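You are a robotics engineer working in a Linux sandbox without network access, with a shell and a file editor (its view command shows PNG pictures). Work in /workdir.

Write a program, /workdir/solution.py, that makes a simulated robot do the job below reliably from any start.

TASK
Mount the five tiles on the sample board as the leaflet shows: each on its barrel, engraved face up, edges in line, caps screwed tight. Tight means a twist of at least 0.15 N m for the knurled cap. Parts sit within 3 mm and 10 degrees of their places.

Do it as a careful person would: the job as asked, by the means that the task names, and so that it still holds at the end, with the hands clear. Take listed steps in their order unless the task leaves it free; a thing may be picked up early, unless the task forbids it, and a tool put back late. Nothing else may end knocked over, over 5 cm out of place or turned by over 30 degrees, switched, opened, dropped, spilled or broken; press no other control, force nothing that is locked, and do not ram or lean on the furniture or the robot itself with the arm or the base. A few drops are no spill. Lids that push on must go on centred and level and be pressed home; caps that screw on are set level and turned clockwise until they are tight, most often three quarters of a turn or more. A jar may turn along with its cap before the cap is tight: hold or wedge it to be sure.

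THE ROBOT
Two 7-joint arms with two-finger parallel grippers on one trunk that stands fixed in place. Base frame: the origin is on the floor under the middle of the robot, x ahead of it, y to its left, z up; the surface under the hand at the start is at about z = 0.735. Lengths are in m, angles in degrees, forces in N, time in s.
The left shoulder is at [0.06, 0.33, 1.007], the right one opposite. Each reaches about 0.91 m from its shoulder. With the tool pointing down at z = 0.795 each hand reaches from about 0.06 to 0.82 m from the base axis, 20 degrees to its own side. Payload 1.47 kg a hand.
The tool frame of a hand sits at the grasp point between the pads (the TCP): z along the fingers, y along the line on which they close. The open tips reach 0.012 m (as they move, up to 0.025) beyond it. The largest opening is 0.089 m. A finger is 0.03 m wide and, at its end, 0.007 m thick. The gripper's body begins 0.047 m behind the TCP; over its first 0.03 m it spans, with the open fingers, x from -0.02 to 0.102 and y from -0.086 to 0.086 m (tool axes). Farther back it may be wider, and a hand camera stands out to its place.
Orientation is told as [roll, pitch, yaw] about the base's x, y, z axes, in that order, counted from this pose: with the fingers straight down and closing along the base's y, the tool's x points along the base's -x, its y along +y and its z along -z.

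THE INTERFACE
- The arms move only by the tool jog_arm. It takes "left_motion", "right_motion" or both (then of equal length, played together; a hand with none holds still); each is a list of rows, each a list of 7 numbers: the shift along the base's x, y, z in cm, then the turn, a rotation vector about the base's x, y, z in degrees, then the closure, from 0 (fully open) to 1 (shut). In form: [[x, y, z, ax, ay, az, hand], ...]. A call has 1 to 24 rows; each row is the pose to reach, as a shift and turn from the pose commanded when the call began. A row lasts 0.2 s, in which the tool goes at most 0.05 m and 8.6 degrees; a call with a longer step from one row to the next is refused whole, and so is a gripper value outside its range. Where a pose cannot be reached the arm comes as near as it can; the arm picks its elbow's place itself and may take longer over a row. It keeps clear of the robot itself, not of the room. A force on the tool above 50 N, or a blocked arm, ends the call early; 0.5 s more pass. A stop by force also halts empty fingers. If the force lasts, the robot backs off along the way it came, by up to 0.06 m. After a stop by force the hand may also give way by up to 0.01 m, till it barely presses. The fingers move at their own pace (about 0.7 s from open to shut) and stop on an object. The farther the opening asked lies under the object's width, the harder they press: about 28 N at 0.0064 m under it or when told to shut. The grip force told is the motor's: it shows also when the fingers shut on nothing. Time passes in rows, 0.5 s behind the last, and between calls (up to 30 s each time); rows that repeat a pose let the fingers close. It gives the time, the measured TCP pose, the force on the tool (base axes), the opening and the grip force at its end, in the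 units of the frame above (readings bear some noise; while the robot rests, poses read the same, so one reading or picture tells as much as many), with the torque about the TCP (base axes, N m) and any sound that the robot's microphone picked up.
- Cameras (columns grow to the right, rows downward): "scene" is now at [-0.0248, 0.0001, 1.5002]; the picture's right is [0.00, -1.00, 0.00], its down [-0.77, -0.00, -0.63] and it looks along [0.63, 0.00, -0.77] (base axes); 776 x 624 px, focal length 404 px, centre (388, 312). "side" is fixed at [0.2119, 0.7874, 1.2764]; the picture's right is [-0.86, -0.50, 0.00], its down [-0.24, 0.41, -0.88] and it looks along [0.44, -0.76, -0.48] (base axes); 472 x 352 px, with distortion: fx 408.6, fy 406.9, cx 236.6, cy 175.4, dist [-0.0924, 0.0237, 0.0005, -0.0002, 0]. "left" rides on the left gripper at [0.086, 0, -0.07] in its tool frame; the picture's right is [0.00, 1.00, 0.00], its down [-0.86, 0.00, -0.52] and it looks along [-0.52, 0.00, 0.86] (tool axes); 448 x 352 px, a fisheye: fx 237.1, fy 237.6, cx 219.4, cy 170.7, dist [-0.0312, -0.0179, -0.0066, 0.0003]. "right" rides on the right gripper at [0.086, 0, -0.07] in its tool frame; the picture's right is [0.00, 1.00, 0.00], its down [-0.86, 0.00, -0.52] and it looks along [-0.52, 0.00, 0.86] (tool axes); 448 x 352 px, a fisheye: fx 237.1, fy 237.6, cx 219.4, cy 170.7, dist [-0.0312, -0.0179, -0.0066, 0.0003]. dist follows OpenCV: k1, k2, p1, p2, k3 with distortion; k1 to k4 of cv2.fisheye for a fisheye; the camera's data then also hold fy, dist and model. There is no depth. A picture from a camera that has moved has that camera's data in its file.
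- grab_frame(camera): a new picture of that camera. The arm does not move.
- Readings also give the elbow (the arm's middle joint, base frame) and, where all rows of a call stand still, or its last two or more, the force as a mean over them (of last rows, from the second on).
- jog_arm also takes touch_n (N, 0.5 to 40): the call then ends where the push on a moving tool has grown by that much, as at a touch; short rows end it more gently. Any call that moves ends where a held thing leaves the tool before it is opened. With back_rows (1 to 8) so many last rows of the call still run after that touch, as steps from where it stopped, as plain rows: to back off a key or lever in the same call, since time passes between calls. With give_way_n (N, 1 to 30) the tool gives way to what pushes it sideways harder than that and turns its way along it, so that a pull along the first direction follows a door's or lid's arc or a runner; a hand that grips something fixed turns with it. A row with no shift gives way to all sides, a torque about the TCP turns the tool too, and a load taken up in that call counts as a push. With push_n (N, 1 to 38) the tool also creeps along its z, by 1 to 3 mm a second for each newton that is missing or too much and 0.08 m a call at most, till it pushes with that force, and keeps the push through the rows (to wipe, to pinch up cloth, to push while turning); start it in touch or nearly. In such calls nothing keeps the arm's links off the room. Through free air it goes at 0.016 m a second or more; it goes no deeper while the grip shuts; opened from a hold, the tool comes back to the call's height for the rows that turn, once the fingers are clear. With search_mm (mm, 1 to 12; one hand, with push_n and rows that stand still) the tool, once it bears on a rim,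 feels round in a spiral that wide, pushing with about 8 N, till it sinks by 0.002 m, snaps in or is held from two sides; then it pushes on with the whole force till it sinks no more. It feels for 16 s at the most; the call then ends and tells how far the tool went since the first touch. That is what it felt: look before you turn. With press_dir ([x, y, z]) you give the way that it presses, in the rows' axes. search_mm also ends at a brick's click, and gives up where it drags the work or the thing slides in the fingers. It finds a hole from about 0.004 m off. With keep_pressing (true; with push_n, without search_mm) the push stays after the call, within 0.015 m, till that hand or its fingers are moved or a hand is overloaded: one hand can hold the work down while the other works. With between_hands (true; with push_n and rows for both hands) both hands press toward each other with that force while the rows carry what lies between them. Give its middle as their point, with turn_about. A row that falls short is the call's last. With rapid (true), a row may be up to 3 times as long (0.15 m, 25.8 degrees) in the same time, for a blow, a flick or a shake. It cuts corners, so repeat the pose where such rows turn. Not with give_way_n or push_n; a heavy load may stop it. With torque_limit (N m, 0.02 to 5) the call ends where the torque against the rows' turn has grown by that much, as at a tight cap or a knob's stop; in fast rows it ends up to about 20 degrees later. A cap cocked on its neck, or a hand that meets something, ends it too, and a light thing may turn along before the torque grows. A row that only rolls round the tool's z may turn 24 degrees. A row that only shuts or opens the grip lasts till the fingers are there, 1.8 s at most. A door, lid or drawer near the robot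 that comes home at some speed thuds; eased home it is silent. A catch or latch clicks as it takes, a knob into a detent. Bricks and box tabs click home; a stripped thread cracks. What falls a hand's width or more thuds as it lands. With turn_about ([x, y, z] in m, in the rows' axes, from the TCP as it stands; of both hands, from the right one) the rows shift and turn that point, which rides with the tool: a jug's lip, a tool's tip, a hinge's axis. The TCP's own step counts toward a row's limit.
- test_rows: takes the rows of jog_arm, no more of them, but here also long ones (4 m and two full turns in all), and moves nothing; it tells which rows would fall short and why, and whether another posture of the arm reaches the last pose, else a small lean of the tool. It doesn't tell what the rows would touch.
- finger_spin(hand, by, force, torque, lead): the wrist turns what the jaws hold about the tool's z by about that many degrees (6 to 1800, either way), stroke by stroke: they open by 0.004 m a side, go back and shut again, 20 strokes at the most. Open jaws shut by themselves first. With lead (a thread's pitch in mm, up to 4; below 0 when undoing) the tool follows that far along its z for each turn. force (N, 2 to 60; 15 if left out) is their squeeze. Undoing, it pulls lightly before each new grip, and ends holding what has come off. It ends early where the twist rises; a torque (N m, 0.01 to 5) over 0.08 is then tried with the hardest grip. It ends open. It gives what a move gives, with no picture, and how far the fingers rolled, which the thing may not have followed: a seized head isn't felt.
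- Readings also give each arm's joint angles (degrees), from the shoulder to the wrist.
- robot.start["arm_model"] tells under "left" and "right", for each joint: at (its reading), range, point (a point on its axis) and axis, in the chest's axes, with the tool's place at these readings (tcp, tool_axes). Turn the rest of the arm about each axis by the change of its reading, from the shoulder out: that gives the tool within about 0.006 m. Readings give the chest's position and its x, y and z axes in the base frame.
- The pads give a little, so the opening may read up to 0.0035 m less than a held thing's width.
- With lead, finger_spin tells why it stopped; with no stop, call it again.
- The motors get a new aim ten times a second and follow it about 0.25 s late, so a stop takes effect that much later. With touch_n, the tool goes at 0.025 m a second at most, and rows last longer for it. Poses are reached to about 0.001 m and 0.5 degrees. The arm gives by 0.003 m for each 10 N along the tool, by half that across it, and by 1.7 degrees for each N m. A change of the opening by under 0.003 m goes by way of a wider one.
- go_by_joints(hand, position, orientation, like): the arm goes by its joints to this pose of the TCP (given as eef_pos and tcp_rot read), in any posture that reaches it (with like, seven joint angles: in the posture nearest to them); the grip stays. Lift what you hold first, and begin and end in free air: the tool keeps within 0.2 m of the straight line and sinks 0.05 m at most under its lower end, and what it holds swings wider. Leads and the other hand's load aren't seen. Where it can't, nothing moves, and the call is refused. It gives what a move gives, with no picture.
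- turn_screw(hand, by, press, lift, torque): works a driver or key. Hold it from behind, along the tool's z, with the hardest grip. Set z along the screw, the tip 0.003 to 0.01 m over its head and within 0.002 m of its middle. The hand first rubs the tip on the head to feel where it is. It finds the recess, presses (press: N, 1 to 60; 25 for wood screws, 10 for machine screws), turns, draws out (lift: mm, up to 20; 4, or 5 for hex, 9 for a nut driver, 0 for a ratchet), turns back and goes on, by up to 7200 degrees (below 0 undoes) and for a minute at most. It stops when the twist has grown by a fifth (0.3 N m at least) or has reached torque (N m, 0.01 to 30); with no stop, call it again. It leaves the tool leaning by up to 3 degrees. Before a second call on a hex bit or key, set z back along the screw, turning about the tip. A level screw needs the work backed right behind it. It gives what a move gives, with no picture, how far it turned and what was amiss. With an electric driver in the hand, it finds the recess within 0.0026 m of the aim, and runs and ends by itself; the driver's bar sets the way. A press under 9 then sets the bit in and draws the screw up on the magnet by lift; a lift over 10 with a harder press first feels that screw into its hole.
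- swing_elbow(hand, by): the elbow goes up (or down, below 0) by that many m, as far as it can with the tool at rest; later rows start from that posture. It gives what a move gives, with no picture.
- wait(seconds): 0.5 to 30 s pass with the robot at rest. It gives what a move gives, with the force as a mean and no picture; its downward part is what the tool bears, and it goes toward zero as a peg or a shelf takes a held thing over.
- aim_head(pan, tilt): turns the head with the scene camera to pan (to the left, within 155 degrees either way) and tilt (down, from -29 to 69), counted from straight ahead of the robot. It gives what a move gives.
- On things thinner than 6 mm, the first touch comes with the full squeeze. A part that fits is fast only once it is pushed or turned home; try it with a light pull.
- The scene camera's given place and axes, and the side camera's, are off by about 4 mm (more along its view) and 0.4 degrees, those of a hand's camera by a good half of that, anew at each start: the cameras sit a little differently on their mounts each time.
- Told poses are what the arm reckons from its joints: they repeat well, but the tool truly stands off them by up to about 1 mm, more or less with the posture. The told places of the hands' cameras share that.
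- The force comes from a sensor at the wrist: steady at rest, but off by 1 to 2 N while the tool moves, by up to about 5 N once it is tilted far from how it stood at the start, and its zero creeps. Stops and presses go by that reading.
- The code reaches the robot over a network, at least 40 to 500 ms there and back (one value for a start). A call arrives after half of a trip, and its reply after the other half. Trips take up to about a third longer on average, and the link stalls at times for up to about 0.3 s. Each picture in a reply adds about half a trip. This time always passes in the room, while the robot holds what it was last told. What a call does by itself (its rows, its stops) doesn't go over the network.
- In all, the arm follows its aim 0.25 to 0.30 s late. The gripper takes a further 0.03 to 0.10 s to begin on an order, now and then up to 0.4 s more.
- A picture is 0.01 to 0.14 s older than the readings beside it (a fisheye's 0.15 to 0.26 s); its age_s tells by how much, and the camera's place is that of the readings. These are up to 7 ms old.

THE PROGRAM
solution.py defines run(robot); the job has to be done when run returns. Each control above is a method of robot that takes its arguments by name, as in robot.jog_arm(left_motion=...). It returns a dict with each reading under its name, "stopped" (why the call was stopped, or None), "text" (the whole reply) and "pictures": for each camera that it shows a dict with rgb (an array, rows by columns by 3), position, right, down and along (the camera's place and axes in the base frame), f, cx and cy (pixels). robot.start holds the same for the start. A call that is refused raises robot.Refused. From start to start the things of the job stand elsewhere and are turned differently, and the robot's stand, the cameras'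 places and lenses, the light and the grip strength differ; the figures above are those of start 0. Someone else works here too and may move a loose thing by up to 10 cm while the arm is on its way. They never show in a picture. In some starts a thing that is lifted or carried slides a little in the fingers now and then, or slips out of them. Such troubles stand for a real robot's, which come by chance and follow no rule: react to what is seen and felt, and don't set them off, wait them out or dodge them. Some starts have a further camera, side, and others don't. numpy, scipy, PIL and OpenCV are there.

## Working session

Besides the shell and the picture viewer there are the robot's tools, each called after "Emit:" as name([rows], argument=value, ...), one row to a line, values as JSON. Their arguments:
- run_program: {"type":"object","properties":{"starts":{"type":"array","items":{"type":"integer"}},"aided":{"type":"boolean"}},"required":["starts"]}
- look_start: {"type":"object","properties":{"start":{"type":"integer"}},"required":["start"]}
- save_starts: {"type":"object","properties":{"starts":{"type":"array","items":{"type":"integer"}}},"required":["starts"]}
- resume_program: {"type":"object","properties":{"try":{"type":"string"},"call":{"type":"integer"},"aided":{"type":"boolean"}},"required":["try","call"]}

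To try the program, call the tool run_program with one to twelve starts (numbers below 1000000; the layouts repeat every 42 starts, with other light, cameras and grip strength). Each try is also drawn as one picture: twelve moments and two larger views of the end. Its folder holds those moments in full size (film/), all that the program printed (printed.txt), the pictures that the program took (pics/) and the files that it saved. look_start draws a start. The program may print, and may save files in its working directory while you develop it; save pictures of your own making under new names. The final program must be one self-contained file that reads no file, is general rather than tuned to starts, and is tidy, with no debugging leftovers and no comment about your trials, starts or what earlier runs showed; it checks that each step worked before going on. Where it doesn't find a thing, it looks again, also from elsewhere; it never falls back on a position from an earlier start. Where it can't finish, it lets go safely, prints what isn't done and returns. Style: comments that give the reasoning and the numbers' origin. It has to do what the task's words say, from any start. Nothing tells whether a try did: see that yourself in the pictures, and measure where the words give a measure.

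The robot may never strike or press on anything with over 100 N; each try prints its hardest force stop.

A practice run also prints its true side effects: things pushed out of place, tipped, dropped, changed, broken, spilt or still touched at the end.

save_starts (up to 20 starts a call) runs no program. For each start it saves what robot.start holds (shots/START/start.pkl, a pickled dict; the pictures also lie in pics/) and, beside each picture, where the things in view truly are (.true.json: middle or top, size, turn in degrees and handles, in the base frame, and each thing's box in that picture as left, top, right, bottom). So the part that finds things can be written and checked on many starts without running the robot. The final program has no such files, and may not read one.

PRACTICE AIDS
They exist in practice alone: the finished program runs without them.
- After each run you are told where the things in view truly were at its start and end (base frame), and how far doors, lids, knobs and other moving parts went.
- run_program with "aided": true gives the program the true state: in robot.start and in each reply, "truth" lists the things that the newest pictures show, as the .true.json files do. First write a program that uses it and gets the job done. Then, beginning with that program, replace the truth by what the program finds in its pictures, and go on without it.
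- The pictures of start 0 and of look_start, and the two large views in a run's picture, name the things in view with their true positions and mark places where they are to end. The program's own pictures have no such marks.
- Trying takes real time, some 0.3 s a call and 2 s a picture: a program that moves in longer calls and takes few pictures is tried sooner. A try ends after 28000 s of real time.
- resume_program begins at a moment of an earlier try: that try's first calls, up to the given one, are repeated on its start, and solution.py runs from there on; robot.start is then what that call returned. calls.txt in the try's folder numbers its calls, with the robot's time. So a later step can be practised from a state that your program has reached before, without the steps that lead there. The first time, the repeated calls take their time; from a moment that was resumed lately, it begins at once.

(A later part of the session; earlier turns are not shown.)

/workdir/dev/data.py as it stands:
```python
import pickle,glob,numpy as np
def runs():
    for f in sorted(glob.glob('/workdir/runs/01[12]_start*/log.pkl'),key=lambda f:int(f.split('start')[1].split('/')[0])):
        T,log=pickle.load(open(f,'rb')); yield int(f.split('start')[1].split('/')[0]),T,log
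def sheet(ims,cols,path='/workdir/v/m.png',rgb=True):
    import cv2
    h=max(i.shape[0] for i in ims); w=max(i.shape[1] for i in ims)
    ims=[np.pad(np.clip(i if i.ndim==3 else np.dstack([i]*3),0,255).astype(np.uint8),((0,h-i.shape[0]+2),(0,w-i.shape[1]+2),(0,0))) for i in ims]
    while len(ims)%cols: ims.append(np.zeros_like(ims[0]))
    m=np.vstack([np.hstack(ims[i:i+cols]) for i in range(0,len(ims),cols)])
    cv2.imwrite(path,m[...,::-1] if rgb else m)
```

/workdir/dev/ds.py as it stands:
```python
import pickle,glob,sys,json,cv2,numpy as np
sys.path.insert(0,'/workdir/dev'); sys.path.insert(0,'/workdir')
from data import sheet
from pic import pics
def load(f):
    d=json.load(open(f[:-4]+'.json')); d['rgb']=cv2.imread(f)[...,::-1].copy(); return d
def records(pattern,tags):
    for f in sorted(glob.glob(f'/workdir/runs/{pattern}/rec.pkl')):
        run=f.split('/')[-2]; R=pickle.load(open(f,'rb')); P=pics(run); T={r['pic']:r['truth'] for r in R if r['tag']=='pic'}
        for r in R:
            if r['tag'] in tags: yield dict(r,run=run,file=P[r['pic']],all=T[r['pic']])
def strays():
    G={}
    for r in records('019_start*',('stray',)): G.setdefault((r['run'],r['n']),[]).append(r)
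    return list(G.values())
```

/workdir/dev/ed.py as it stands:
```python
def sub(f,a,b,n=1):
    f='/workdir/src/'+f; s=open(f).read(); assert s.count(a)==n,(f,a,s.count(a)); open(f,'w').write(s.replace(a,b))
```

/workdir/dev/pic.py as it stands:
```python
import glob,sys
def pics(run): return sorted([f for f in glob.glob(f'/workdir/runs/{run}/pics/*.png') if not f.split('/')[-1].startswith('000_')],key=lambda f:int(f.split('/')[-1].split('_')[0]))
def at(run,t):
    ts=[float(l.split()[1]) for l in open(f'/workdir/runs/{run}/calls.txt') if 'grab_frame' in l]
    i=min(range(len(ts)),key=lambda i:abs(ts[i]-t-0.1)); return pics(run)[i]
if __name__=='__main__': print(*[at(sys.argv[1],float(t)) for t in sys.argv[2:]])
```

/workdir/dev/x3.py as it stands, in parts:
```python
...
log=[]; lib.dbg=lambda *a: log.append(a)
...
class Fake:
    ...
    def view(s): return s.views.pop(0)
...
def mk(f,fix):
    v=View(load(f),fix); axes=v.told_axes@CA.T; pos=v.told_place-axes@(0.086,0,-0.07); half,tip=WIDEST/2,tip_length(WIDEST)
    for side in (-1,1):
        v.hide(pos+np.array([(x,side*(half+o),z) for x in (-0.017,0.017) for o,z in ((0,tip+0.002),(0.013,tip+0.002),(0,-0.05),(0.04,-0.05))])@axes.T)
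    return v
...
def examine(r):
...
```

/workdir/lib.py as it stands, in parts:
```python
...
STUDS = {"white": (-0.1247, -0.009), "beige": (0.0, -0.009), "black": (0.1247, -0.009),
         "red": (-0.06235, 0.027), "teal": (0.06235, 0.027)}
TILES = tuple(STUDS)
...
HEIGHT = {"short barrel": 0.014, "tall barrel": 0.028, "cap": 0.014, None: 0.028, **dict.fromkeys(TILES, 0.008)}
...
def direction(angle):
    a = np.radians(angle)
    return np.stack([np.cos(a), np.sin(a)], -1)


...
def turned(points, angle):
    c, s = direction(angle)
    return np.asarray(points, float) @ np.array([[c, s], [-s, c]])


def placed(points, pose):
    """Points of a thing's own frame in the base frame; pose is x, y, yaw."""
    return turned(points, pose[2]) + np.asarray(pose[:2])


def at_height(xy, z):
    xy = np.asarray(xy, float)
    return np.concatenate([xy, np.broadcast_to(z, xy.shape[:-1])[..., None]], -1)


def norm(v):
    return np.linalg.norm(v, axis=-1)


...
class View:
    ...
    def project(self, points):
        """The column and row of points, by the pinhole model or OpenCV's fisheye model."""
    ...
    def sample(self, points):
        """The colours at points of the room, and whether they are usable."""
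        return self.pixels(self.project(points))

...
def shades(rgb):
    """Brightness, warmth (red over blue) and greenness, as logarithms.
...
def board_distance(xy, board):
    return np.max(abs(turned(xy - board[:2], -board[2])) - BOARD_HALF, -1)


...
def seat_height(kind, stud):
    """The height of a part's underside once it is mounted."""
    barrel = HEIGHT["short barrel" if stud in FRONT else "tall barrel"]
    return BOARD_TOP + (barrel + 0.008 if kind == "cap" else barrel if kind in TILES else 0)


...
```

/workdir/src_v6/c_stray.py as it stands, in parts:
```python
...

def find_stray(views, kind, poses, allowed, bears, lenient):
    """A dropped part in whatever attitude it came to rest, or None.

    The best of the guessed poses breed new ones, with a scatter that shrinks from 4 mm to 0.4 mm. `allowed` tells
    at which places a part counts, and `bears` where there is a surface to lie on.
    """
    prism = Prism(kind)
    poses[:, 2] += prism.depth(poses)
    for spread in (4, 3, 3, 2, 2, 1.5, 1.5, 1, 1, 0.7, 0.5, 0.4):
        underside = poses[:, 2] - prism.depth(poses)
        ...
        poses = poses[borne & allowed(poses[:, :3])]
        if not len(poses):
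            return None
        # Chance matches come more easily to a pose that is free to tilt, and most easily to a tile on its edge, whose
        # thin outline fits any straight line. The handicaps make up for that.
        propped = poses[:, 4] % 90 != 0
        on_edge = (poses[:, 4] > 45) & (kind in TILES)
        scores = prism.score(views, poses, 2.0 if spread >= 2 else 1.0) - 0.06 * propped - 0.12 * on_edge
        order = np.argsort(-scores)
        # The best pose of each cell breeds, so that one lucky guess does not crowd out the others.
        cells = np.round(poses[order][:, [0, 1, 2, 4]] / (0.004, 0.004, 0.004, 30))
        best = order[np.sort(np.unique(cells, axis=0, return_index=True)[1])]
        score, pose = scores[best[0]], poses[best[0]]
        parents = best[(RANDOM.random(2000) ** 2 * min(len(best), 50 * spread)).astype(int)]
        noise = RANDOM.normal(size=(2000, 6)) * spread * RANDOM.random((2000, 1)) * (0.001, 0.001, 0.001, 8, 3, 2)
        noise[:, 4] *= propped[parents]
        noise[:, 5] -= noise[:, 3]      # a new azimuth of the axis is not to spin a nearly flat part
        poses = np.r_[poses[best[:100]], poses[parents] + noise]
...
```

```bash
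cd /workdir/dev; cat /tmp/y2a.txt /tmp/y2b.txt | grep -v start257 | awk '{s=$4+0; if (s>=0.39 || $0 !~ /T \[\]/) print}' | cut -c1-150
```

```text
start222 877 | 0.59  0.742 -3 | 0.35  0.793 90 | 0.30  0.757 90 T []
start222 983 | 0.28  0.749 90 | 0.25  0.799 90 | 0.28  0.749 90 T [([111, 115], np.float64(0.742), 0)]
start222 1110 | 0.33  0.763 90 | 0.37  0.793 90 | 0.32  0.757 90 T [([-65, 96], np.float64(0.746), 90)]
start222 1151 | 0.54* 0.748 90 | 0.39  0.788  0 | 0.54* 0.748 90 T [([-65, 96], np.float64(0.746), 90)]
start223 930 | 0.44* 0.777  0 | 0.44* 0.777  0 | 0.33  0.757 90 T [([-126, 8], np.float64(0.778), 0)]
start223 1037 | 0.33  0.738  0 | 0.29  0.781 90 | 0.34  0.738  0 T [([48, -121], np.float64(0.742), 0)]
start223 1214 | 0.73* 0.758  0 | 0.35  0.794 90 | 0.73* 0.758  0 T [([-3, 38], np.float64(0.756), 0)]
start225 1035 | 0.40* 0.778  0 | 0.40* 0.778  0 | 0.31  0.744 90 T [([-125, -27], np.float64(0.778), 0)]
start225 1236 | 0.36* 0.782 90 | 0.35* 0.782 90 | 0.32  0.757 90 T [([-124, -29], np.float64(0.782), 90)]
start225 1440 | 0.34  0.759 90 | 0.34* 0.782 90 | 0.32  0.757 90 T [([-124, -28], np.float64(0.782), 90)]
start225 1470 | 0.33  0.761 90 | 0.31* 0.781 90 | 0.32  0.757 90 T [([-124, -28], np.float64(0.782), 90)]
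start225 1579 | 0.35  0.781 90 | 0.35  0.782 90 | 0.31  0.761 90 T [([-124, -28], np.float64(0.782), 90)]
start225 1631 | 0.33* 0.779 90 | 0.33* 0.780 90 | 0.28  0.757 90 T [([-124, -28], np.float64(0.782), 90)]
start225 1725 | 0.39  0.745 90 | 0.34* 0.782 90 | 0.40  0.746 90 T [([-124, -28], np.float64(0.782), 90)]
start225 2062 | 0.34* 0.782 90 | 0.31  0.793 90 | 0.32  0.757 90 T [([-124, -28], np.float64(0.782), 90)]
start225 2153 | 0.32  0.760 90 | 0.31  0.793 90 | 0.33  0.757 90 T [([-124, -28], np.float64(0.782), 90)]
start225 2262 | 0.36  0.781 90 | 0.35  0.781 90 | 0.32  0.762 90 T [([-124, -28], np.float64(0.782), 90)]
start225 2314 | 0.34* 0.784 90 | 0.34* 0.779 90 | 0.29  0.743 90 T [([-124, -28], np.float64(0.782), 90)]
start225 2411 | 0.35  0.746 90 | 0.29  0.782 90 | 0.35  0.748 90 T [([-124, -28], np.float64(0.782), 90)]
start226 801 | 0.54* 0.754  0 | 0.38  0.771 13 | 0.54* 0.754  0 T [([-6, 201], np.float64(0.742), 0), ([-126, 45], np.float64(0.756), 180)]
start226 859 | 0.45  0.738  0 | 0.36  0.793 90 | 0.46  0.738  0 T [([-6, 201], np.float64(0.742), 0), ([-110, 141], np.float64(0.742), 180)]
start226 896 | 0.45  0.738  0 | 0.36  0.793 90 | 0.46  0.738  0 T [([-110, 141], np.float64(0.742), 180)]
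start226 931 T [([-110, 140], np.float64(0.742), 180)]
start226 1049 | 0.44  0.738  0 | 0.35  0.793 90 | 0.46  0.738  0 T []
start226 1093 | 0.45  0.738  0 | 0.35  0.793 90 | 0.46  0.738  0 T []
start226 1186 | 0.42  0.738  0 | 0.39  0.794 90 | 0.43  0.738  0 T [([-20, 112], np.float64(0.742), 0)]
start226 1219 | 0.41  0.738  0 | 0.39  0.793 90 | 0.42  0.738  0 T [([-20, 112], np.float64(0.742), 0)]
start226 1390 | 0.40  0.793 90 | 0.40  0.793 90 | 0.34  0.757 90 T []
start229 752 | 0.31  0.793 90 | 0.31  0.793 90 | 0.30  0.745 90 T [([-99, 109], np.float64(0.742), 0)]
start229 774 | 0.35  0.794 90 | 0.35  0.793 90 | 0.30  0.763 90 T [([214, 11], np.float64(0.742), 0)]
start229 842 | 0.36  0.793 90 | 0.37  0.793 90 | 0.29  0.763 90 T [([77, 10], np.float64(0.756), 180)]
start229 849 | 0.36  0.759 90 | 0.34  0.793 90 | 0.30  0.762 90 T [([77, 10], np.float64(0.756), 180)]
start229 968 | 0.38  0.758 90 | 0.33  0.793 90 | 0.30  0.759 90 T [([77, 11], np.float64(0.756), 180)]
start229 975 | 0.35  0.793 90 | 0.35  0.793 90 | 0.28  0.757 90 T [([77, 11], np.float64(0.756), 180)]
start229 1164 | 0.36  0.793 90 | 0.36  0.793 90 | 0.29  0.761 90 T [([76, 11], np.float64(0.756), 180)]
start229 1171 | 0.37  0.793 90 | 0.37  0.793 90 | 0.31  0.762 90 T [([76, 11], np.float64(0.756), 180)]
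start229 1640 | 0.36  0.757 90 | 0.35  0.794 90 | 0.30  0.757 90 T [([77, 10], np.float64(0.756), 180)]
start229 1648 | 0.33  0.793 90 | 0.34  0.793 90 | 0.31  0.761 90 T [([77, 10], np.float64(0.756), 180)]
start229 1752 | 0.37  0.759 90 | 0.34  0.794 90 | 0.28  0.759 90 T [([77, 10], np.float64(0.756), 180)]
start229 1762 | 0.33  0.793 90 | 0.37  0.793 90 | 0.31  0.763 90 T [([77, 10], np.float64(0.756), 180)]
start231 855 | 0.36* 0.780  0 | 0.36* 0.780  0 | 0.30  0.759 90 T [([-124, 9], np.float64(0.778), 0)]
start231 970 | 0.72* 0.757  0 | 0.33  0.794 90 | 0.72* 0.757  0 T [([-124, 62], np.float64(0.756), 180)]
start231 1170 | 0.57* 0.793  0 | 0.57* 0.793  0 | 0.37  0.757 90 T [([75, 45], np.float64(0.792), 0)]
start231 1254 | 0.35* 0.763 90 | 0.34  0.795 90 | 0.33* 0.763 90 T [([-77, -5], np.float64(0.76), 90)]
start231 1263 | 0.36  0.793 90 | 0.36  0.793 90 | 0.32  0.759 90 T [([-77, -5], np.float64(0.76), 90)]
start186 748 | 0.47  0.747  8 | 0.34  0.781 90 | 0.49  0.743  7 T []
start186 828 | 0.44* 0.753 27 | 0.30  0.784 90 | 0.44* 0.754  0 T [([25, -57], np.float64(0.756), 0)]
start186 989 | 0.45* 0.755  0 | 0.34  0.793 90 | 0.48* 0.755  0 T [([-39, -22], np.float64(0.756), 0)]
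start186 1006 | 0.57* 0.756  0 | 0.36  0.779 90 | 0.52* 0.755  0 T [([-38, -22], np.float64(0.756), 0)]
start186 1060 T [([-228, -94], np.float64(0.742), 180)]
start188 1184 | 0.64* 0.753  0 | 0.34  0.793 90 | 0.53* 0.752  0 T [([36, -26], np.float64(0.756), 0)]
start188 1275 | 0.45  0.757 90 | 0.35  0.779 20 | 0.45  0.757 90 T []
start188 1382 | 0.64* 0.754  0 | 0.35  0.771 32 | 0.53* 0.752  0 T [([36, -25], np.float64(0.756), 0)]
start188 1404 | 0.49* 0.754  0 | 0.38  0.776 51 | 0.50* 0.754  0 T [([60, -48], np.float64(0.756), 0)]
start188 1641 | 0.58* 0.790  0 | 0.58* 0.790  0 | 0.32  0.757 90 T [([-72, 39], np.float64(0.792), 0)]
start191 872 | 0.39  0.781 90 | 0.39  0.780 90 | 0.25  0.752  0 T []
start191 879 | 0.74* 0.755  0 | 0.35  0.793 90 | 0.74* 0.756  0 T [([-126, 53], np.float64(0.756), 180)]
start191 1101 | 0.40  0.762 90 | 0.35  0.793 90 | 0.31  0.760 90 T []
start191 1226 | 0.57* 0.755  0 | 0.34  0.793 90 | 0.57* 0.755  0 T [([-65, -36], np.float64(0.756), 180)]
start201 965 | 0.41* 0.778  0 | 0.41* 0.777  0 | 0.32  0.757 90 T [([-3, -30], np.float64(0.778), 0)]
start201 1316 | 0.59* 0.755  0 | 0.37  0.793 90 | 0.61* 0.754  0 T [([103, 43], np.float64(0.756), 0)]
start203 731 | 0.46* 0.741  0 | 0.37  0.793 90 | 0.47* 0.741  0 T [([3, -80], np.float64(0.742), 180)]
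start203 832 | 0.36* 0.755  0 | 0.36  0.793 90 | 0.36* 0.755  0 T [([84, -40], np.float64(0.756), 0)]
start203 853 | 0.44* 0.754  0 | 0.32  0.793 90 | 0.45* 0.754  0 T [([84, -40], np.float64(0.756), 0)]
start203 992 | 0.48* 0.791  0 | 0.48* 0.792  0 | 0.30  0.757 90 T [([-62, 6], np.float64(0.792), 0)]
start203 1010 | 0.36  0.763 90 | 0.33  0.780 90 | 0.35  0.763 90 T [([-68, 5], np.float64(0.756), 0)]
start203 1185 | 0.32  0.788  0 | 0.32  0.788  0 | 0.30  0.757 90 T [([-68, 6], np.float64(0.756), 0)]
start203 1193 | 0.36  0.793 90 | 0.34  0.793 90 | 0.32  0.760 90 T [([-68, 6], np.float64(0.756), 0)]
start203 1620 | 0.33  0.788  0 | 0.37  0.793 90 | 0.32  0.762 90 T [([-68, 6], np.float64(0.756), 0)]
start203 1650 | 0.32  0.793 90 | 0.32  0.793 90 | 0.30  0.762 90 T [([-68, 6], np.float64(0.756), 0)]
start203 1687 | 0.32  0.793 90 | 0.32  0.793 90 | 0.31  0.757 90 T [([-69, 6], np.float64(0.756), 0)]
start203 1694 | 0.34  0.793 90 | 0.34  0.794 90 | 0.32  0.761 90 T [([-69, 6], np.float64(0.756), 0)]
start204 1053 | 0.53* 0.755  0 | 0.30  0.788  0 | 0.53* 0.755  0 T [([-43, -36], np.float64(0.756), 0)]
start205 789 | 0.39  0.793 90 | 0.39  0.793 90 | 0.31  0.759 90 T []
start205 795 | 0.49  0.769 -15 | 0.45  0.772 25 | 0.44  0.769 -1 T []
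start205 841 | 0.41  0.789 90 | 0.41  0.788 90 | 0.32  0.761 90 T []
start205 847 | 0.46  0.776  0 | 0.46  0.775  0 | 0.31  0.760 90 T []
start205 918 | 0.41  0.788 90 | 0.41  0.788 90 | 0.31  0.762 90 T []
start205 925 | 0.42  0.772 45 | 0.43  0.773 45 | 0.35  0.771 47 T []
start205 978 | 0.41  0.788 90 | 0.41  0.788 90 | 0.29  0.763 90 T []
start205 984 | 0.52  0.770 14 | 0.48  0.771 22 | 0.42  0.768  2 T []
start205 1001 | 0.49  0.771 18 | 0.47  0.771 20 | 0.38  0.749 90 T []
start205 2130 | 0.72  0.777 29 | 0.72  0.777 24 | 0.58  0.777 26 T []
start186 739 | 0.42  0.747 17 | 0.33  0.780 90 | 0.42  0.748  6 T [([-205, -77], np.float64(0.742), 0)]
start186 812 | 0.43* 0.747 90 | 0.30  0.781 90 | 0.44* 0.747 90 T [([49, -89], np.float64(0.746), 90)]
start186 1010 | 0.48* 0.761 90 | 0.30  0.790  0 | 0.33* 0.757  0 T [([-89, 4], np.float64(0.76), 90)]
start186 1028 | 0.56* 0.762 90 | 0.34  0.774  0 | 0.35* 0.763 90 T [([-89, 4], np.float64(0.76), 90)]
start186 1049 | 0.50* 0.761 90 | 0.28  0.797 90 | 0.35* 0.762 90 T [([-89, 4], np.float64(0.76), 90)]
start186 1066 | 0.56* 0.761 90 | 0.32  0.774  0 | 0.36* 0.763 90 T [([-89, 4], np.float64(0.76), 90)]
start186 1089 | 0.49* 0.760 90 | 0.30  0.788  0 | 0.34* 0.760 90 T [([-89, 4], np.float64(0.76), 90)]
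start186 1108 | 0.52* 0.761 90 | 0.34  0.780 90 | 0.35* 0.762 90 T [([-90, 6], np.float64(0.76), 90)]
start186 1225 | 0.53* 0.760 90 | 0.31  0.793 90 | 0.36* 0.759 90 T [([-90, 6], np.float64(0.76), 90)]
start188 940 T [([-290, -29], np.float64(0.742), 180)]
start188 1081 | 0.73* 0.756  0 | 0.42  0.771 26 | 0.74* 0.756  0 T [([54, -32], np.float64(0.756), 180)]
start191 1020 | 0.72* 0.757  0 | 0.36  0.793 90 | 0.72* 0.757  0 T [([-127, 57], np.float64(0.756), 180)]
start191 1204 | 0.41  0.763 90 | 0.33  0.793 90 | 0.29  0.759 90 T []
start191 1222 T [([46, 107], np.float64(0.742), 180)]
start191 1406 | 0.43* 0.794  0 | 0.43* 0.793  0 | 0.31  0.757 90 T [([-62, 48], np.float64(0.792), 0)]
start192 1032 | 0.33  0.781 90 | 0.33  0.781 90 | 0.28  0.738  0 T [([-225, 24], np.float64(0.742), 0)]
start194 912 | 0.61* 0.754  0 | 0.32  0.788  0 | 0.55* 0.754  0 T [([-128, 31], np.float64(0.756), 0)]
start197 583 | 0.48* 0.757  0 | 0.32  0.792  0 | 0.51* 0.756  0 T [([-165, -19], np.float64(0.756), 0)]
start197 666 | 0.36  0.796 90 | 0.36  0.796 90 | 0.31  0.757 90 T [([206, 51], np.float64(0.742), 0)]
start197 694 | 0.27  0.744 90 | 0.27  0.779 90 | 0.27  0.743 90 T [([206, 51], np.float64(0.742), 0)]
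start197 811 | 0.56* 0.794  0 | 0.56* 0.794  0 | 0.33  0.757 90 T [([-62, 13], np.float64(0.792), 0)]
```

```bash
cd /workdir/dev; python3 - <<'E'
from ds import *
ims=[]
for pat,t in (('026_start225',1236),('026_start231',855),('025_start201',965),('024_start186',1028)):
    for r in records(pat,('examine',)):
        if round(r['t'])==t:
            P=pics(r['run']); ims.append(np.hstack([cv2.imread(P[r['pic']-k]) for k in range(3)]))
cv2.imwrite('/tmp/a.png',np.vstack(ims))
E
```

```text
(no output)
```

View /tmp/a.png

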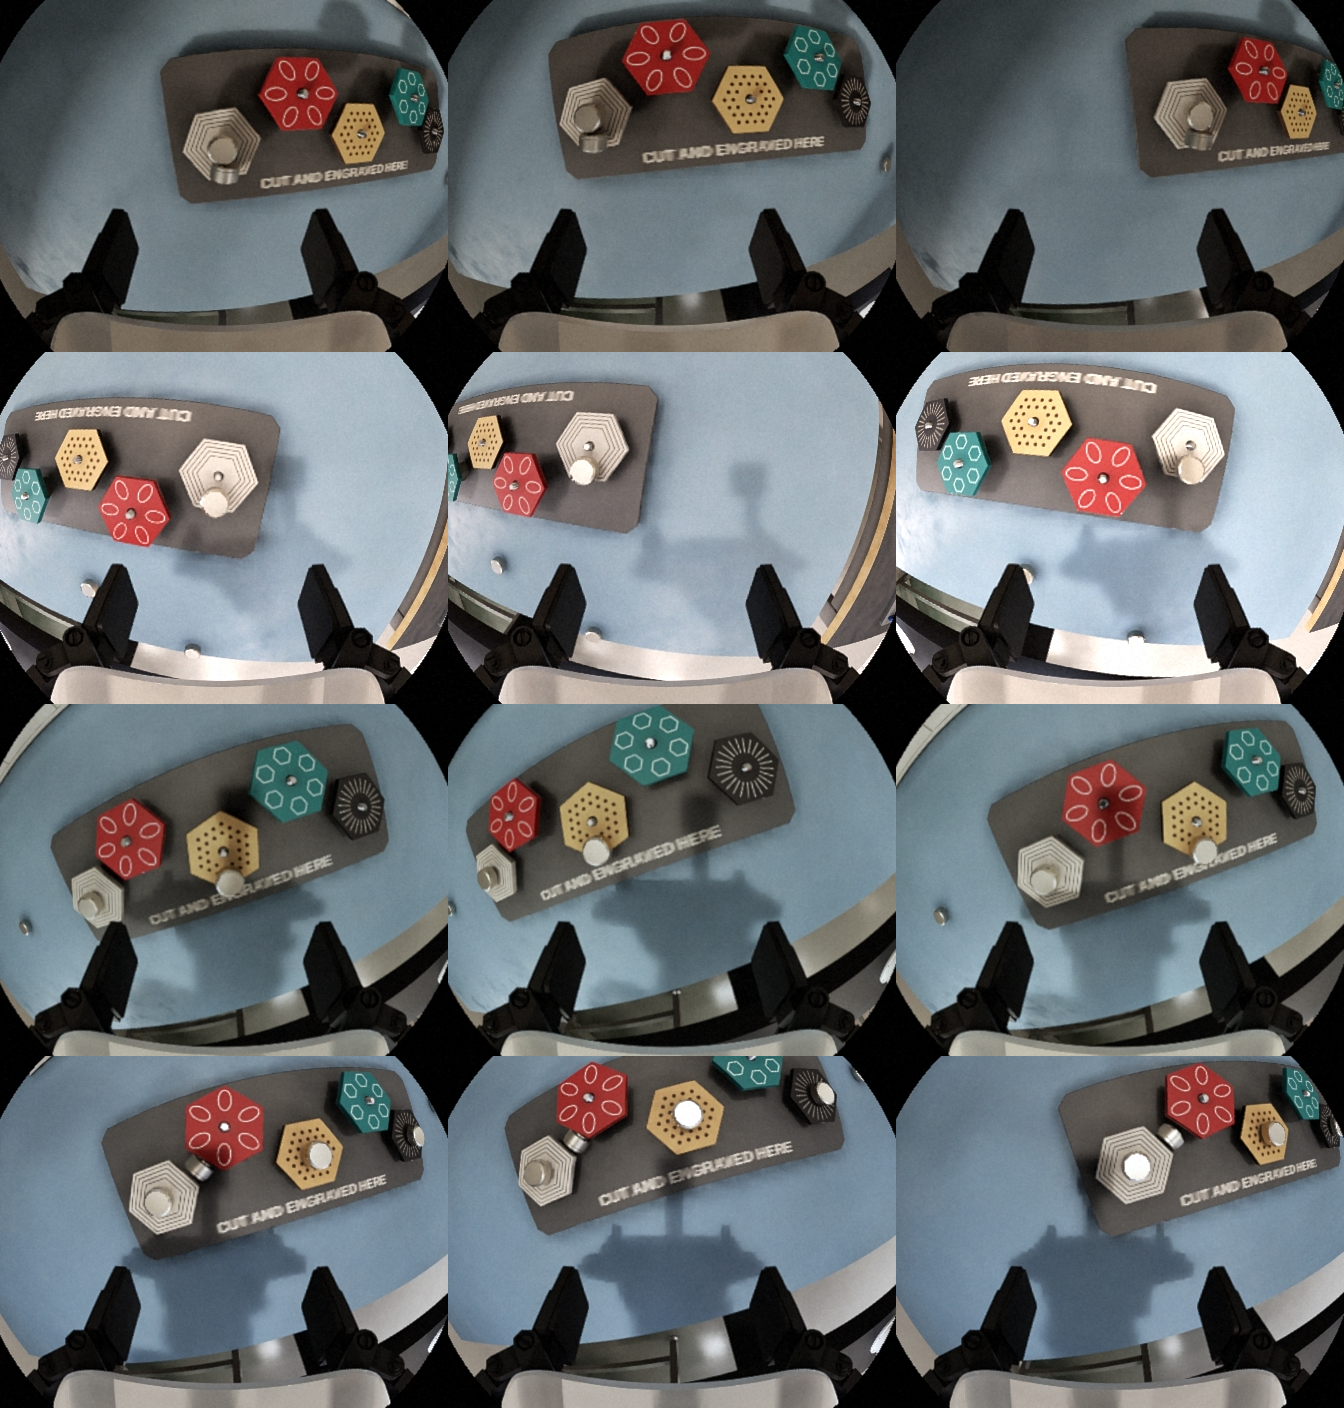

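```bash
cd /workdir/dev; cat > y3.py <<'E'
"""colour at true strays' middles, and at tiles / table"""
from x3 import *
for pat in sys.argv[1:]:
  seen={}
  for r in records(pat,('examine',)):
    if r['kind'] in TILES or not r.get('all'): continue
    name={'cap':'knurled cap'}.get(r['kind'],r['kind'])
    T=[(np.array(t['centre']),t['tilt']) for t in r['all'] if t['name']==name and abs(np.array(t['centre'][:2])-r['centre']).max()<0.08 and not any(norm(np.array(t['centre'])-np.r_[placed(STUDS[st],r['board']),seat_height(k,st)+HEIGHT[k]/2])<0.007 for k,st in r['mounted'])]
    if not T: continue
    key=(r['run'],tuple(np.round(T[0][0],2)))
    if key in seen: continue
    seen[key]=1
    P=pics(r['run']); views=[mk(P[r['pic']-k],r['fix']) for k in range(r['n'])]
    pts=[T[0][0]]+[np.r_[placed(STUDS[s],r['board'])+(0.015,0),seat_height('cap',s)] for s in ('red','teal','beige') if (s,s) in r['mounted']]
    out=[]
    for v in views:
        sh=shades(cv2.GaussianBlur(v.rgb,(0,0),3)); uv=v.project(np.array(pts)).astype(np.float32)[None]
        out.append(cv2.remap(sh,uv[...,0],uv[...,1],cv2.INTER_LINEAR)[0])
    out=np.array(out)
    print(r['run'][4:],round(r['t']),r['kind'][:5],round(T[0][0][2],3),round(T[0][1]),' '.join('(%.1f %+.2f %+.2f)'%tuple(o) for o in out[:,0]),'|',' '.join('(%+.2f %+.2f)'%tuple(o[1:]) for o in out[0,1:]))
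E
python3 y3.py '026*' '025*' '024*' > /tmp/y3.txt; wc -l /tmp/y3.txt; awk 'NR%3==0' /tmp/y3.txt | cut -c1-170
```

```text
255 /tmp/y3.txt
start222 424 tall  0.749 0 (5.0 +0.18 +0.01) (5.0 +0.16 +0.01) (4.9 +0.25 +0.02) | 
start222 1151 cap 0.746 90 (5.3 +0.17 +0.00) (5.3 +0.15 +0.01) (5.3 +0.18 +0.01) | (+1.01 -0.37) (-0.41 +0.29) (+0.63 +0.09)
start222 1256 cap 0.742 0 (5.3 +0.15 +0.01) (5.3 +0.14 +0.01) (5.2 +0.21 +0.02) | (+0.00 +0.00) (-0.31 +0.21) (+0.60 +0.10)
start223 499 tall  0.749 180 (4.7 +0.18 +0.06) (5.1 +0.11 +0.06) (4.7 +0.24 +0.07) | 
start223 1014 cap 0.756 0 (5.5 +0.10 +0.04) (5.3 +0.19 +0.05) (5.2 +0.21 +0.06) | (+0.00 +0.00) (+0.00 +0.00) (+0.00 +0.00)
start223 1238 cap 0.742 0 (5.3 +0.17 +0.05) (5.2 +0.19 +0.06) (5.5 +0.11 +0.04) | (+0.94 -0.37) (+0.00 +0.00) (+0.70 +0.13)
start225 99 short 0.742 0 (4.2 +0.24 +0.03) (4.2 +0.24 +0.03) (4.4 +0.23 +0.03) | 
start225 1211 cap 0.742 0 (5.0 +0.21 +0.02) (5.1 +0.16 +0.03) (4.7 +0.25 +0.02) | (+0.00 +0.00) (+0.00 +0.00) (+0.00 +0.00)
start226 339 tall  0.747 90 (4.9 +0.27 +0.03) (4.7 +0.24 +0.03) (5.0 +0.24 +0.02) | 
start226 825 cap 0.742 180 (4.7 +0.23 +0.03) (4.7 +0.28 +0.03) (4.7 +0.18 +0.02) | (+1.25 -0.52) (-0.45 +0.30) (+0.73 +0.13)
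start226 1186 cap 0.742 0 (4.8 +0.28 +0.03) (5.0 +0.28 +0.03) (4.8 +0.26 +0.03) | (+0.00 +0.00) (-0.49 +0.32) (+0.00 +0.00)
start227 140 short 0.742 0 (4.7 +0.16 +0.00) (4.8 +0.19 +0.01) (4.9 +0.11 +0.00) | 
start229 174 short 0.756 0 (4.9 +0.26 +0.01) (5.0 +0.36 +0.02) (4.7 +0.37 -0.01) | 
start229 752 cap 0.742 0 (5.4 +0.31 +0.02) (5.5 +0.11 +0.05) (5.2 +0.36 +0.02) | (+1.28 -0.44) (-0.27 +0.31) (+0.87 +0.13)
start229 1055 cap 0.746 90 (5.0 +0.27 +0.05) (4.9 +0.32 +0.06) (5.3 +0.27 +0.05) | (+1.05 -0.36) (-0.01 -0.02) (+0.00 +0.00)
start231 223 short 0.742 0 (4.6 +0.24 +0.00) (5.0 +0.16 -0.00) (5.1 +0.15 -0.00) | 
start231 847 cap 0.742 0 (5.2 +0.13 -0.01) (5.4 +0.08 -0.01) (5.1 +0.19 +0.00) | (+0.00 +0.00) (-0.01 +0.01) (+0.00 +0.00)
start231 1029 cap 0.746 90 (5.4 +0.08 +0.01) (5.4 +0.12 +0.01) (5.5 +0.06 +0.00) | (+0.64 -0.31) (+0.00 +0.00) (+0.00 +0.00)
start231 1202 cap 0.742 0 (5.4 +0.14 +0.00) (5.5 +0.10 -0.00) (5.6 +0.02 +0.01) | (+0.98 -0.44) (-0.43 +0.25) (+0.41 +0.03)
start231 1796 cap 0.742 0 (5.6 +0.01 +0.01) (5.6 +0.00 +0.00) (5.4 +0.18 +0.01) | (+0.37 +0.02)
start232 263 tall  0.749 0 (4.6 -0.01 +0.03) (5.0 +0.03 +0.04) (5.3 -0.01 +0.01) | 
start232 1018 cap 0.756 180 (4.3 +0.23 +0.07) (4.9 +0.17 +0.06) (5.3 +0.03 +0.04) | (+0.93 -0.41) (-0.52 +0.29) (+0.74 +0.12)
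start232 1109 cap 0.742 0 (5.1 +0.11 +0.05) (5.5 -0.01 +0.04) (5.4 -0.01 +0.04) | (+0.00 +0.00) (+0.00 +0.00) (+0.00 +0.00)
start180 278 tall  0.749 0 (5.0 +0.08 +0.00) (5.2 +0.14 +0.01) (5.1 +0.08 -0.00) | 
start186 258 tall  0.749 0 (5.0 +0.09 +0.01) (5.0 +0.11 +0.02) (5.2 +0.06 +0.01) | 
start186 850 cap 0.742 0 (5.5 +0.05 +0.01) (5.5 +0.02 +0.01) (5.4 +0.06 +0.01) | (+1.07 -0.49) (+0.00 +0.00) (+0.59 +0.10)
start186 1060 cap 0.742 180 (5.2 +0.10 +0.01) (5.1 +0.14 +0.02) (5.3 +0.07 +0.01) | (+0.90 -0.38) (+0.03 +0.01) (+0.67 +0.09)
start188 218 short 0.742 0 (4.9 +0.15 +0.02) (5.0 +0.12 -0.00) (4.6 +0.36 +0.04) | 
start188 1431 cap 0.742 0 (5.3 +0.16 +0.01) (5.3 +0.21 +0.02) (5.4 +0.10 +0.01) | (+0.00 +0.00) (+0.00 +0.00) (+0.00 +0.00)
start188 1710 cap 0.742 180 (4.6 +0.37 +0.03) (4.3 +0.48 +0.04) (4.9 +0.15 +0.01) | (+0.00 +0.00) (+0.00 +0.00) (+0.00 +0.00)
start191 171 short 0.756 0 (5.0 +0.14 +0.01) (5.0 +0.16 +0.01) (5.0 +0.17 +0.01) | 
start191 879 cap 0.756 180 (5.4 +0.09 +0.01) (5.5 +0.03 +0.00) (5.0 +0.21 +0.02) | (+0.88 -0.35) (+0.09 +0.01) (+0.71 +0.08)
start191 988 cap 0.742 0 (5.4 +0.17 +0.01) (5.5 +0.13 +0.01) (5.2 +0.21 +0.01) | (+0.00 +0.00) (-0.38 +0.24) (+0.56 +0.09)
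start191 1252 cap 0.742 180 (5.5 +0.09 +0.01) (5.3 +0.18 +0.01) (5.4 +0.10 +0.01) | (+0.88 -0.37) (-0.50 +0.28) (+0.64 +0.10)
start201 177 short 0.742 180 (4.9 +0.22 +0.02) (5.0 +0.21 +0.02) (5.0 +0.15 +0.02) | 
start201 1316 cap 0.756 0 (5.5 +0.08 +0.00) (5.5 +0.14 +0.01) (5.4 +0.21 +0.02) | (+0.00 +0.00) (-0.24 +0.22) (+0.75 +0.10)
start201 1482 cap 0.746 90 (5.3 +0.17 +0.02) (5.1 +0.21 +0.03) (5.2 +0.17 +0.02) | (+0.00 +0.00) (+0.00 +0.00) (+0.00 +0.00)
start203 109 short 0.742 0 (5.0 +0.10 +0.02) (4.7 +0.18 +0.04) (5.2 +0.08 +0.00) | 
start203 351 tall  0.749 0 (5.0 +0.16 +0.03) (5.2 +0.10 +0.02) (5.2 +0.16 +0.02) | 
start203 832 cap 0.756 0 (5.5 +0.09 +0.03) (5.3 +0.08 +0.04) (4.6 +0.29 +0.07) | (+0.77 -0.31) (-0.42 +0.26) (+0.36 +0.11)
start203 1010 cap 0.756 0 (4.7 +0.98 -0.39) (4.7 +0.81 -0.25) (5.0 +0.67 -0.26) | (+0.94 -0.36) (-0.38 +0.27) (+0.47 +0.10)
start204 113 short 0.742 0 (4.3 +0.31 +0.06) (4.8 +0.26 +0.05) (4.7 +0.28 +0.04) | 
start204 782 cap 0.742 0 (5.2 +0.24 +0.04) (4.8 +0.37 +0.05) (5.3 +0.19 +0.03) | (+0.00 +0.00) (+0.00 +0.01) (+0.80 +0.10)
start205 126 short 0.756 0 (4.8 +0.14 -0.00) (4.7 +0.12 -0.01) (5.0 +0.13 -0.01) | 
start205 2276 tall  0.763 0 (4.4 -0.22 +0.19) (4.5 -0.33 +0.20) (4.7 -0.05 +0.11) | (+0.16 +0.03) (+0.22 -0.01)
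start206 333 tall  0.749 180 (4.9 +0.11 +0.01) (5.3 +0.03 -0.01) (5.0 +0.19 +0.01) | 
start186 68 short 0.742 0 (5.0 +0.02 +0.01) (4.7 +0.10 +0.01) (5.0 +0.03 +0.00) | 
start186 812 cap 0.746 90 (5.3 +0.03 +0.01) (5.1 +0.04 +0.02) (5.2 +0.07 +0.01) | (+1.03 -0.48) (+0.00 +0.00) (+0.60 +0.10)
start186 904 cap 0.746 90 (5.2 +0.04 +0.01) (5.3 +0.03 +0.01) (5.3 +0.04 +0.01) | (+0.99 -0.47) (+0.00 +0.00) (+0.60 +0.10)
start188 177 short 0.742 0 (4.9 +0.16 +0.02) (5.0 +0.12 -0.00) (4.3 +0.42 +0.04) | 
start188 468 tall  0.747 90 (5.3 +0.17 +0.02) (5.2 +0.25 +0.02) (5.4 +0.14 +0.01) | 
start188 974 cap 0.746 90 (5.0 +0.27 +0.03) (5.1 +0.26 +0.03) (5.0 +0.27 +0.02) | (+0.47 -0.20) (+0.00 +0.00) (+0.00 +0.00)
start188 1409 cap 0.746 90 (4.5 +0.31 +0.03) (5.1 +0.23 +0.02) (4.9 +0.25 +0.03) | (+0.00 +0.00) (+0.00 +0.00) (+0.00 +0.00)
start191 208 short 0.742 0 (4.8 +0.13 +0.01) (4.9 +0.15 +0.01) (4.9 +0.10 +0.00) | 
start191 1053 cap 0.742 180 (5.3 +0.19 +0.01) (5.4 +0.13 +0.01) (5.3 +0.19 +0.01) | (+0.85 -0.36) (-0.40 +0.25) (+0.54 +0.08)
start191 1222 cap 0.742 180 (5.5 +0.09 +0.01) (5.3 +0.16 +0.00) (5.3 +0.16 +0.01) | (+0.00 +0.00) (-0.38 +0.23) (+0.00 +0.00)
start191 1406 cap 0.792 0 (5.4 +0.11 +0.00) (5.3 +0.14 +0.01) (5.2 +0.18 -0.01) | (+0.84 -0.34) (+0.07 +0.01) (+0.81 +0.08)
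start192 318 tall  0.749 180 (5.0 +0.12 +0.01) (5.2 +0.08 +0.01) (5.0 +0.16 +0.02) | 
start192 856 cap 0.742 0 (5.4 +0.10 +0.01) (5.5 +0.08 +0.01) (5.2 +0.14 +0.02) | (+0.91 -0.44) (-0.49 +0.26) (+0.53 +0.10)
start194 94 short 0.742 180 (4.7 +0.19 +0.05) (4.3 +0.36 +0.07) (4.9 +0.09 +0.01) | 
start194 773 cap 0.742 180 (5.2 +0.13 +0.03) (5.2 +0.11 +0.03) (5.0 +0.20 +0.05) | (+0.00 +0.00) (+0.00 +0.00) (+0.00 +0.00)
start194 912 cap 0.756 0 (5.6 +0.03 +0.01) (5.3 +0.19 +0.05) (5.6 +0.03 +0.01) | (+0.98 -0.37) (-0.41 +0.29) (+0.73 +0.12)
start197 314 tall  0.749 180 (4.6 +0.14 +0.01) (5.1 +0.08 +0.01) (5.0 +0.07 +0.01) | 
start197 694 cap 0.742 0 (5.5 +0.07 +0.01) (5.5 +0.08 +0.01) (5.4 +0.13 +0.01) | (+0.00 +0.00) (-0.42 +0.25) (+0.49 +0.08)
start198 165 short 0.756 180 (4.8 +0.19 +0.00) (5.1 +0.15 +0.01) (4.2 +0.33 +0.01) | 
start198 946 cap 0.756 180 (5.4 +0.09 +0.01) (5.3 +0.16 +0.01) (4.9 +0.26 +0.02) | (+0.97 -0.40) (-0.29 +0.21) (+0.63 +0.09)
start198 1141 cap 0.756 0 (5.0 +0.26 +0.01) (5.3 +0.16 +0.01) (5.5 +0.06 +0.02) | (+0.87 -0.36) (-0.46 +0.29) (+0.72 +0.07)
start198 1208 cap 0.746 90 (5.3 +0.17 +0.01) (5.3 +0.12 +0.01) (5.2 +0.17 +0.01) | (+1.10 -0.46) (+0.00 +0.00) (+0.71 +0.07)
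start198 1303 cap 0.742 0 (5.4 +0.17 +0.01) (5.0 +0.29 +0.01) (5.5 +0.09 +0.01) | (+1.08 -0.46) (+0.00 +0.00) (+0.07 +0.00)
start200 324 tall  0.749 0 (5.1 +0.04 +0.00) (5.4 +0.04 +0.00) (5.2 +0.13 +0.00) | 
start200 887 cap 0.742 180 (5.5 +0.01 -0.00) (5.3 +0.09 +0.00) (5.5 +0.02 +0.00) | (+0.00 +0.00) (+0.00 +0.00) (+0.00 +0.00)
start200 1150 cap 0.746 90 (5.0 +0.17 +0.01) (5.4 +0.08 +0.01) (5.2 +0.10 +0.01) | (+0.00 +0.00) (+0.00 +0.00) (+0.00 +0.00)
start200 1308 cap 0.746 90 (5.3 +0.11 +0.01) (5.3 +0.09 +0.00) (5.4 +0.09 +0.01) | (+0.00 +0.00) (+0.00 +0.00) (+0.00 +0.00)
start201 180 short 0.747 90 (5.3 +0.18 +0.02) (5.3 +0.21 +0.03) (5.3 +0.16 +0.02) | 
start202 73 short 0.756 0 (4.7 +0.19 +0.01) (4.7 +0.19 +0.01) (4.8 +0.20 +0.01) | 
start202 229 tall  0.749 0 (4.7 +0.15 +0.01) (4.8 +0.24 +0.01) (5.2 +0.11 +0.01) | 
start202 808 cap 0.746 90 (5.1 +0.18 +0.01) (5.2 +0.14 +0.01) (4.8 +0.19 +0.01) | (+0.86 -0.36) (+0.00 +0.00) (+0.00 +0.00)
start202 1065 cap 0.742 0 (5.2 +0.17 +0.01) (4.9 +0.23 +0.01) (5.4 +0.12 +0.01) | (+0.98 -0.41) (+0.00 +0.00) (+0.72 +0.10)
start203 73 short 0.756 0 (5.0 +0.17 +0.03) (5.0 +0.18 +0.03) (5.2 +0.13 +0.03) | 
start203 317 tall  0.749 0 (5.0 +0.15 +0.02) (4.9 +0.20 +0.03) (5.3 +0.06 +0.00) | 
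start203 915 cap 0.746 90 (5.3 +0.09 +0.04) (5.3 +0.07 +0.04) (5.3 +0.08 +0.04) | (+0.00 +0.00) (+0.00 +0.00) (+0.00 +0.00)
start203 1256 cap 0.792 0 (5.4 +0.13 +0.02) (5.1 +0.26 +0.04) (4.9 +0.33 +0.05) | (+0.91 -0.37) (-0.43 +0.27) (+0.50 +0.10)
start204 132 short 0.742 0 (4.8 +0.21 +0.03) (4.6 +0.34 +0.05) (5.0 +0.17 +0.03) | 
start204 703 cap 0.742 0 (5.1 +0.24 +0.04) (4.9 +0.33 +0.04) (5.3 +0.19 +0.03) | (+0.00 +0.00) (-0.01 +0.01) (+0.80 +0.10)
start204 978 cap 0.777 122 (4.6 +0.40 +0.03) (4.6 +0.32 +0.02) (4.7 +0.32 +0.03) | (+1.26 -0.46) (-0.32 +0.27) (+1.02 +0.13)
```

```bash
cd /workdir/dev && python3 - <<'E'
from ed import sub
sub('c_stray.py','''def find_stray(views, kind, poses, allowed, bears, lenient):
''','''def unlike_metal(view, middles):
    """From 0 to 1, how far the colour round points is from the warm grey that barrels and caps have in any light.

    Their warmth is from 0 to 0.45 and their greenness within 0.06 of 0.03, unlike the table and the coloured tiles.
    """
    spots = middles + at_height(0.004 * direction(np.arange(0, 360, 60)), 0)[:, None]
    _, warmth, greenness = shades(view.sample(spots)[0].mean(0)).T
    return np.clip(np.maximum(abs(warmth - 0.22) / 0.25, abs(greenness - 0.03) / 0.08) - 1, 0, 1)


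def find_stray(views, kind, poses, allowed, bears, lenient):
''')
sub('c_stray.py','''        order = np.argsort(-scores)
''','''        if kind not in TILES:
            scores -= 0.15 * np.mean([unlike_metal(view, poses[:, :3]) for view in views], 0)
        order = np.argsort(-scores)
''')
E
cd ..; sh build.sh
cat > dev/y4.py <<'E'
"""round searches: without / with colour"""
from x3 import *
orig=lib.find_stray; um=lib.unlike_metal
OUT=[]
def wrapper(views,kind,poses,allowed,bears,lenient):
    res=[]
    for f in (lambda v,m:np.zeros(len(m)),um):
        lib.unlike_metal=f
        log.clear(); orig(views,kind,poses.copy(),allowed,bears,True); l=[x for x in log if 'stray' in x[0]]
        res.append((l[0][3],l[0][4],l[0][5][1]) if l else (0,np.zeros(3),0))
    OUT[:]=res
lib.find_stray=wrapper
for pat in sys.argv[1:]:
  seen={}
  for r in records(pat,('examine',)):
    if r['kind'] in TILES: continue
    key=r['run'],r['kind']; n=seen[key]=seen.get(key,0)+1
    near=board_distance(r['centre'],r['board'])<0.06
    if n>(130 if '257' in r['run'] else 70) or (n>20 and not near): continue
    OUT[:]=[]; examine(r); name={'cap':'knurled cap'}.get(r['kind'],r['kind'])
    T=[(np.array(t['centre']),t['tilt']) for t in r.get('all') or [] if t['name']==name and abs(np.array(t['centre'][:2])-r['centre']).max()<0.1 and not any(norm(np.array(t['centre'])-np.r_[placed(STUDS[st],r['board']),seat_height(k,st)+HEIGHT[k]/2])<0.007 for k,st in r['mounted'])]
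    def hit(p): return '*' if any(norm(t[0]-p)<0.007 for t in T) else '_'
    if OUT: print(r['run'],round(r['t']),r['kind'][:5].strip(),*['| %.2f %s %.3f %2.0f'%(s,hit(p),p[2],tl) for s,p,tl in OUT],'T',[(np.round(turned(t[0][:2]-r['board'][:2],-r['board'][2])*1e3).astype(int).tolist(),round(float(t[0][2]),3),round(t[1])) for t in T if t[1]%180 or t[0][2]>0.75],flush=True)
E
cd dev; export OMP_NUM_THREADS=1 OPENBLAS_NUM_THREADS=1; (nohup python3 y4.py 027_start257 '026*' > /tmp/y4a.txt 2>&1 &) ; (nohup python3 y4.py '025*' '024*' > /tmp/y4b.txt 2>&1 &); sleep 570; wc -l /tmp/y4?.txt
```

```text
  188 /tmp/y4a.txt
  187 /tmp/y4b.txt
  375 total
```

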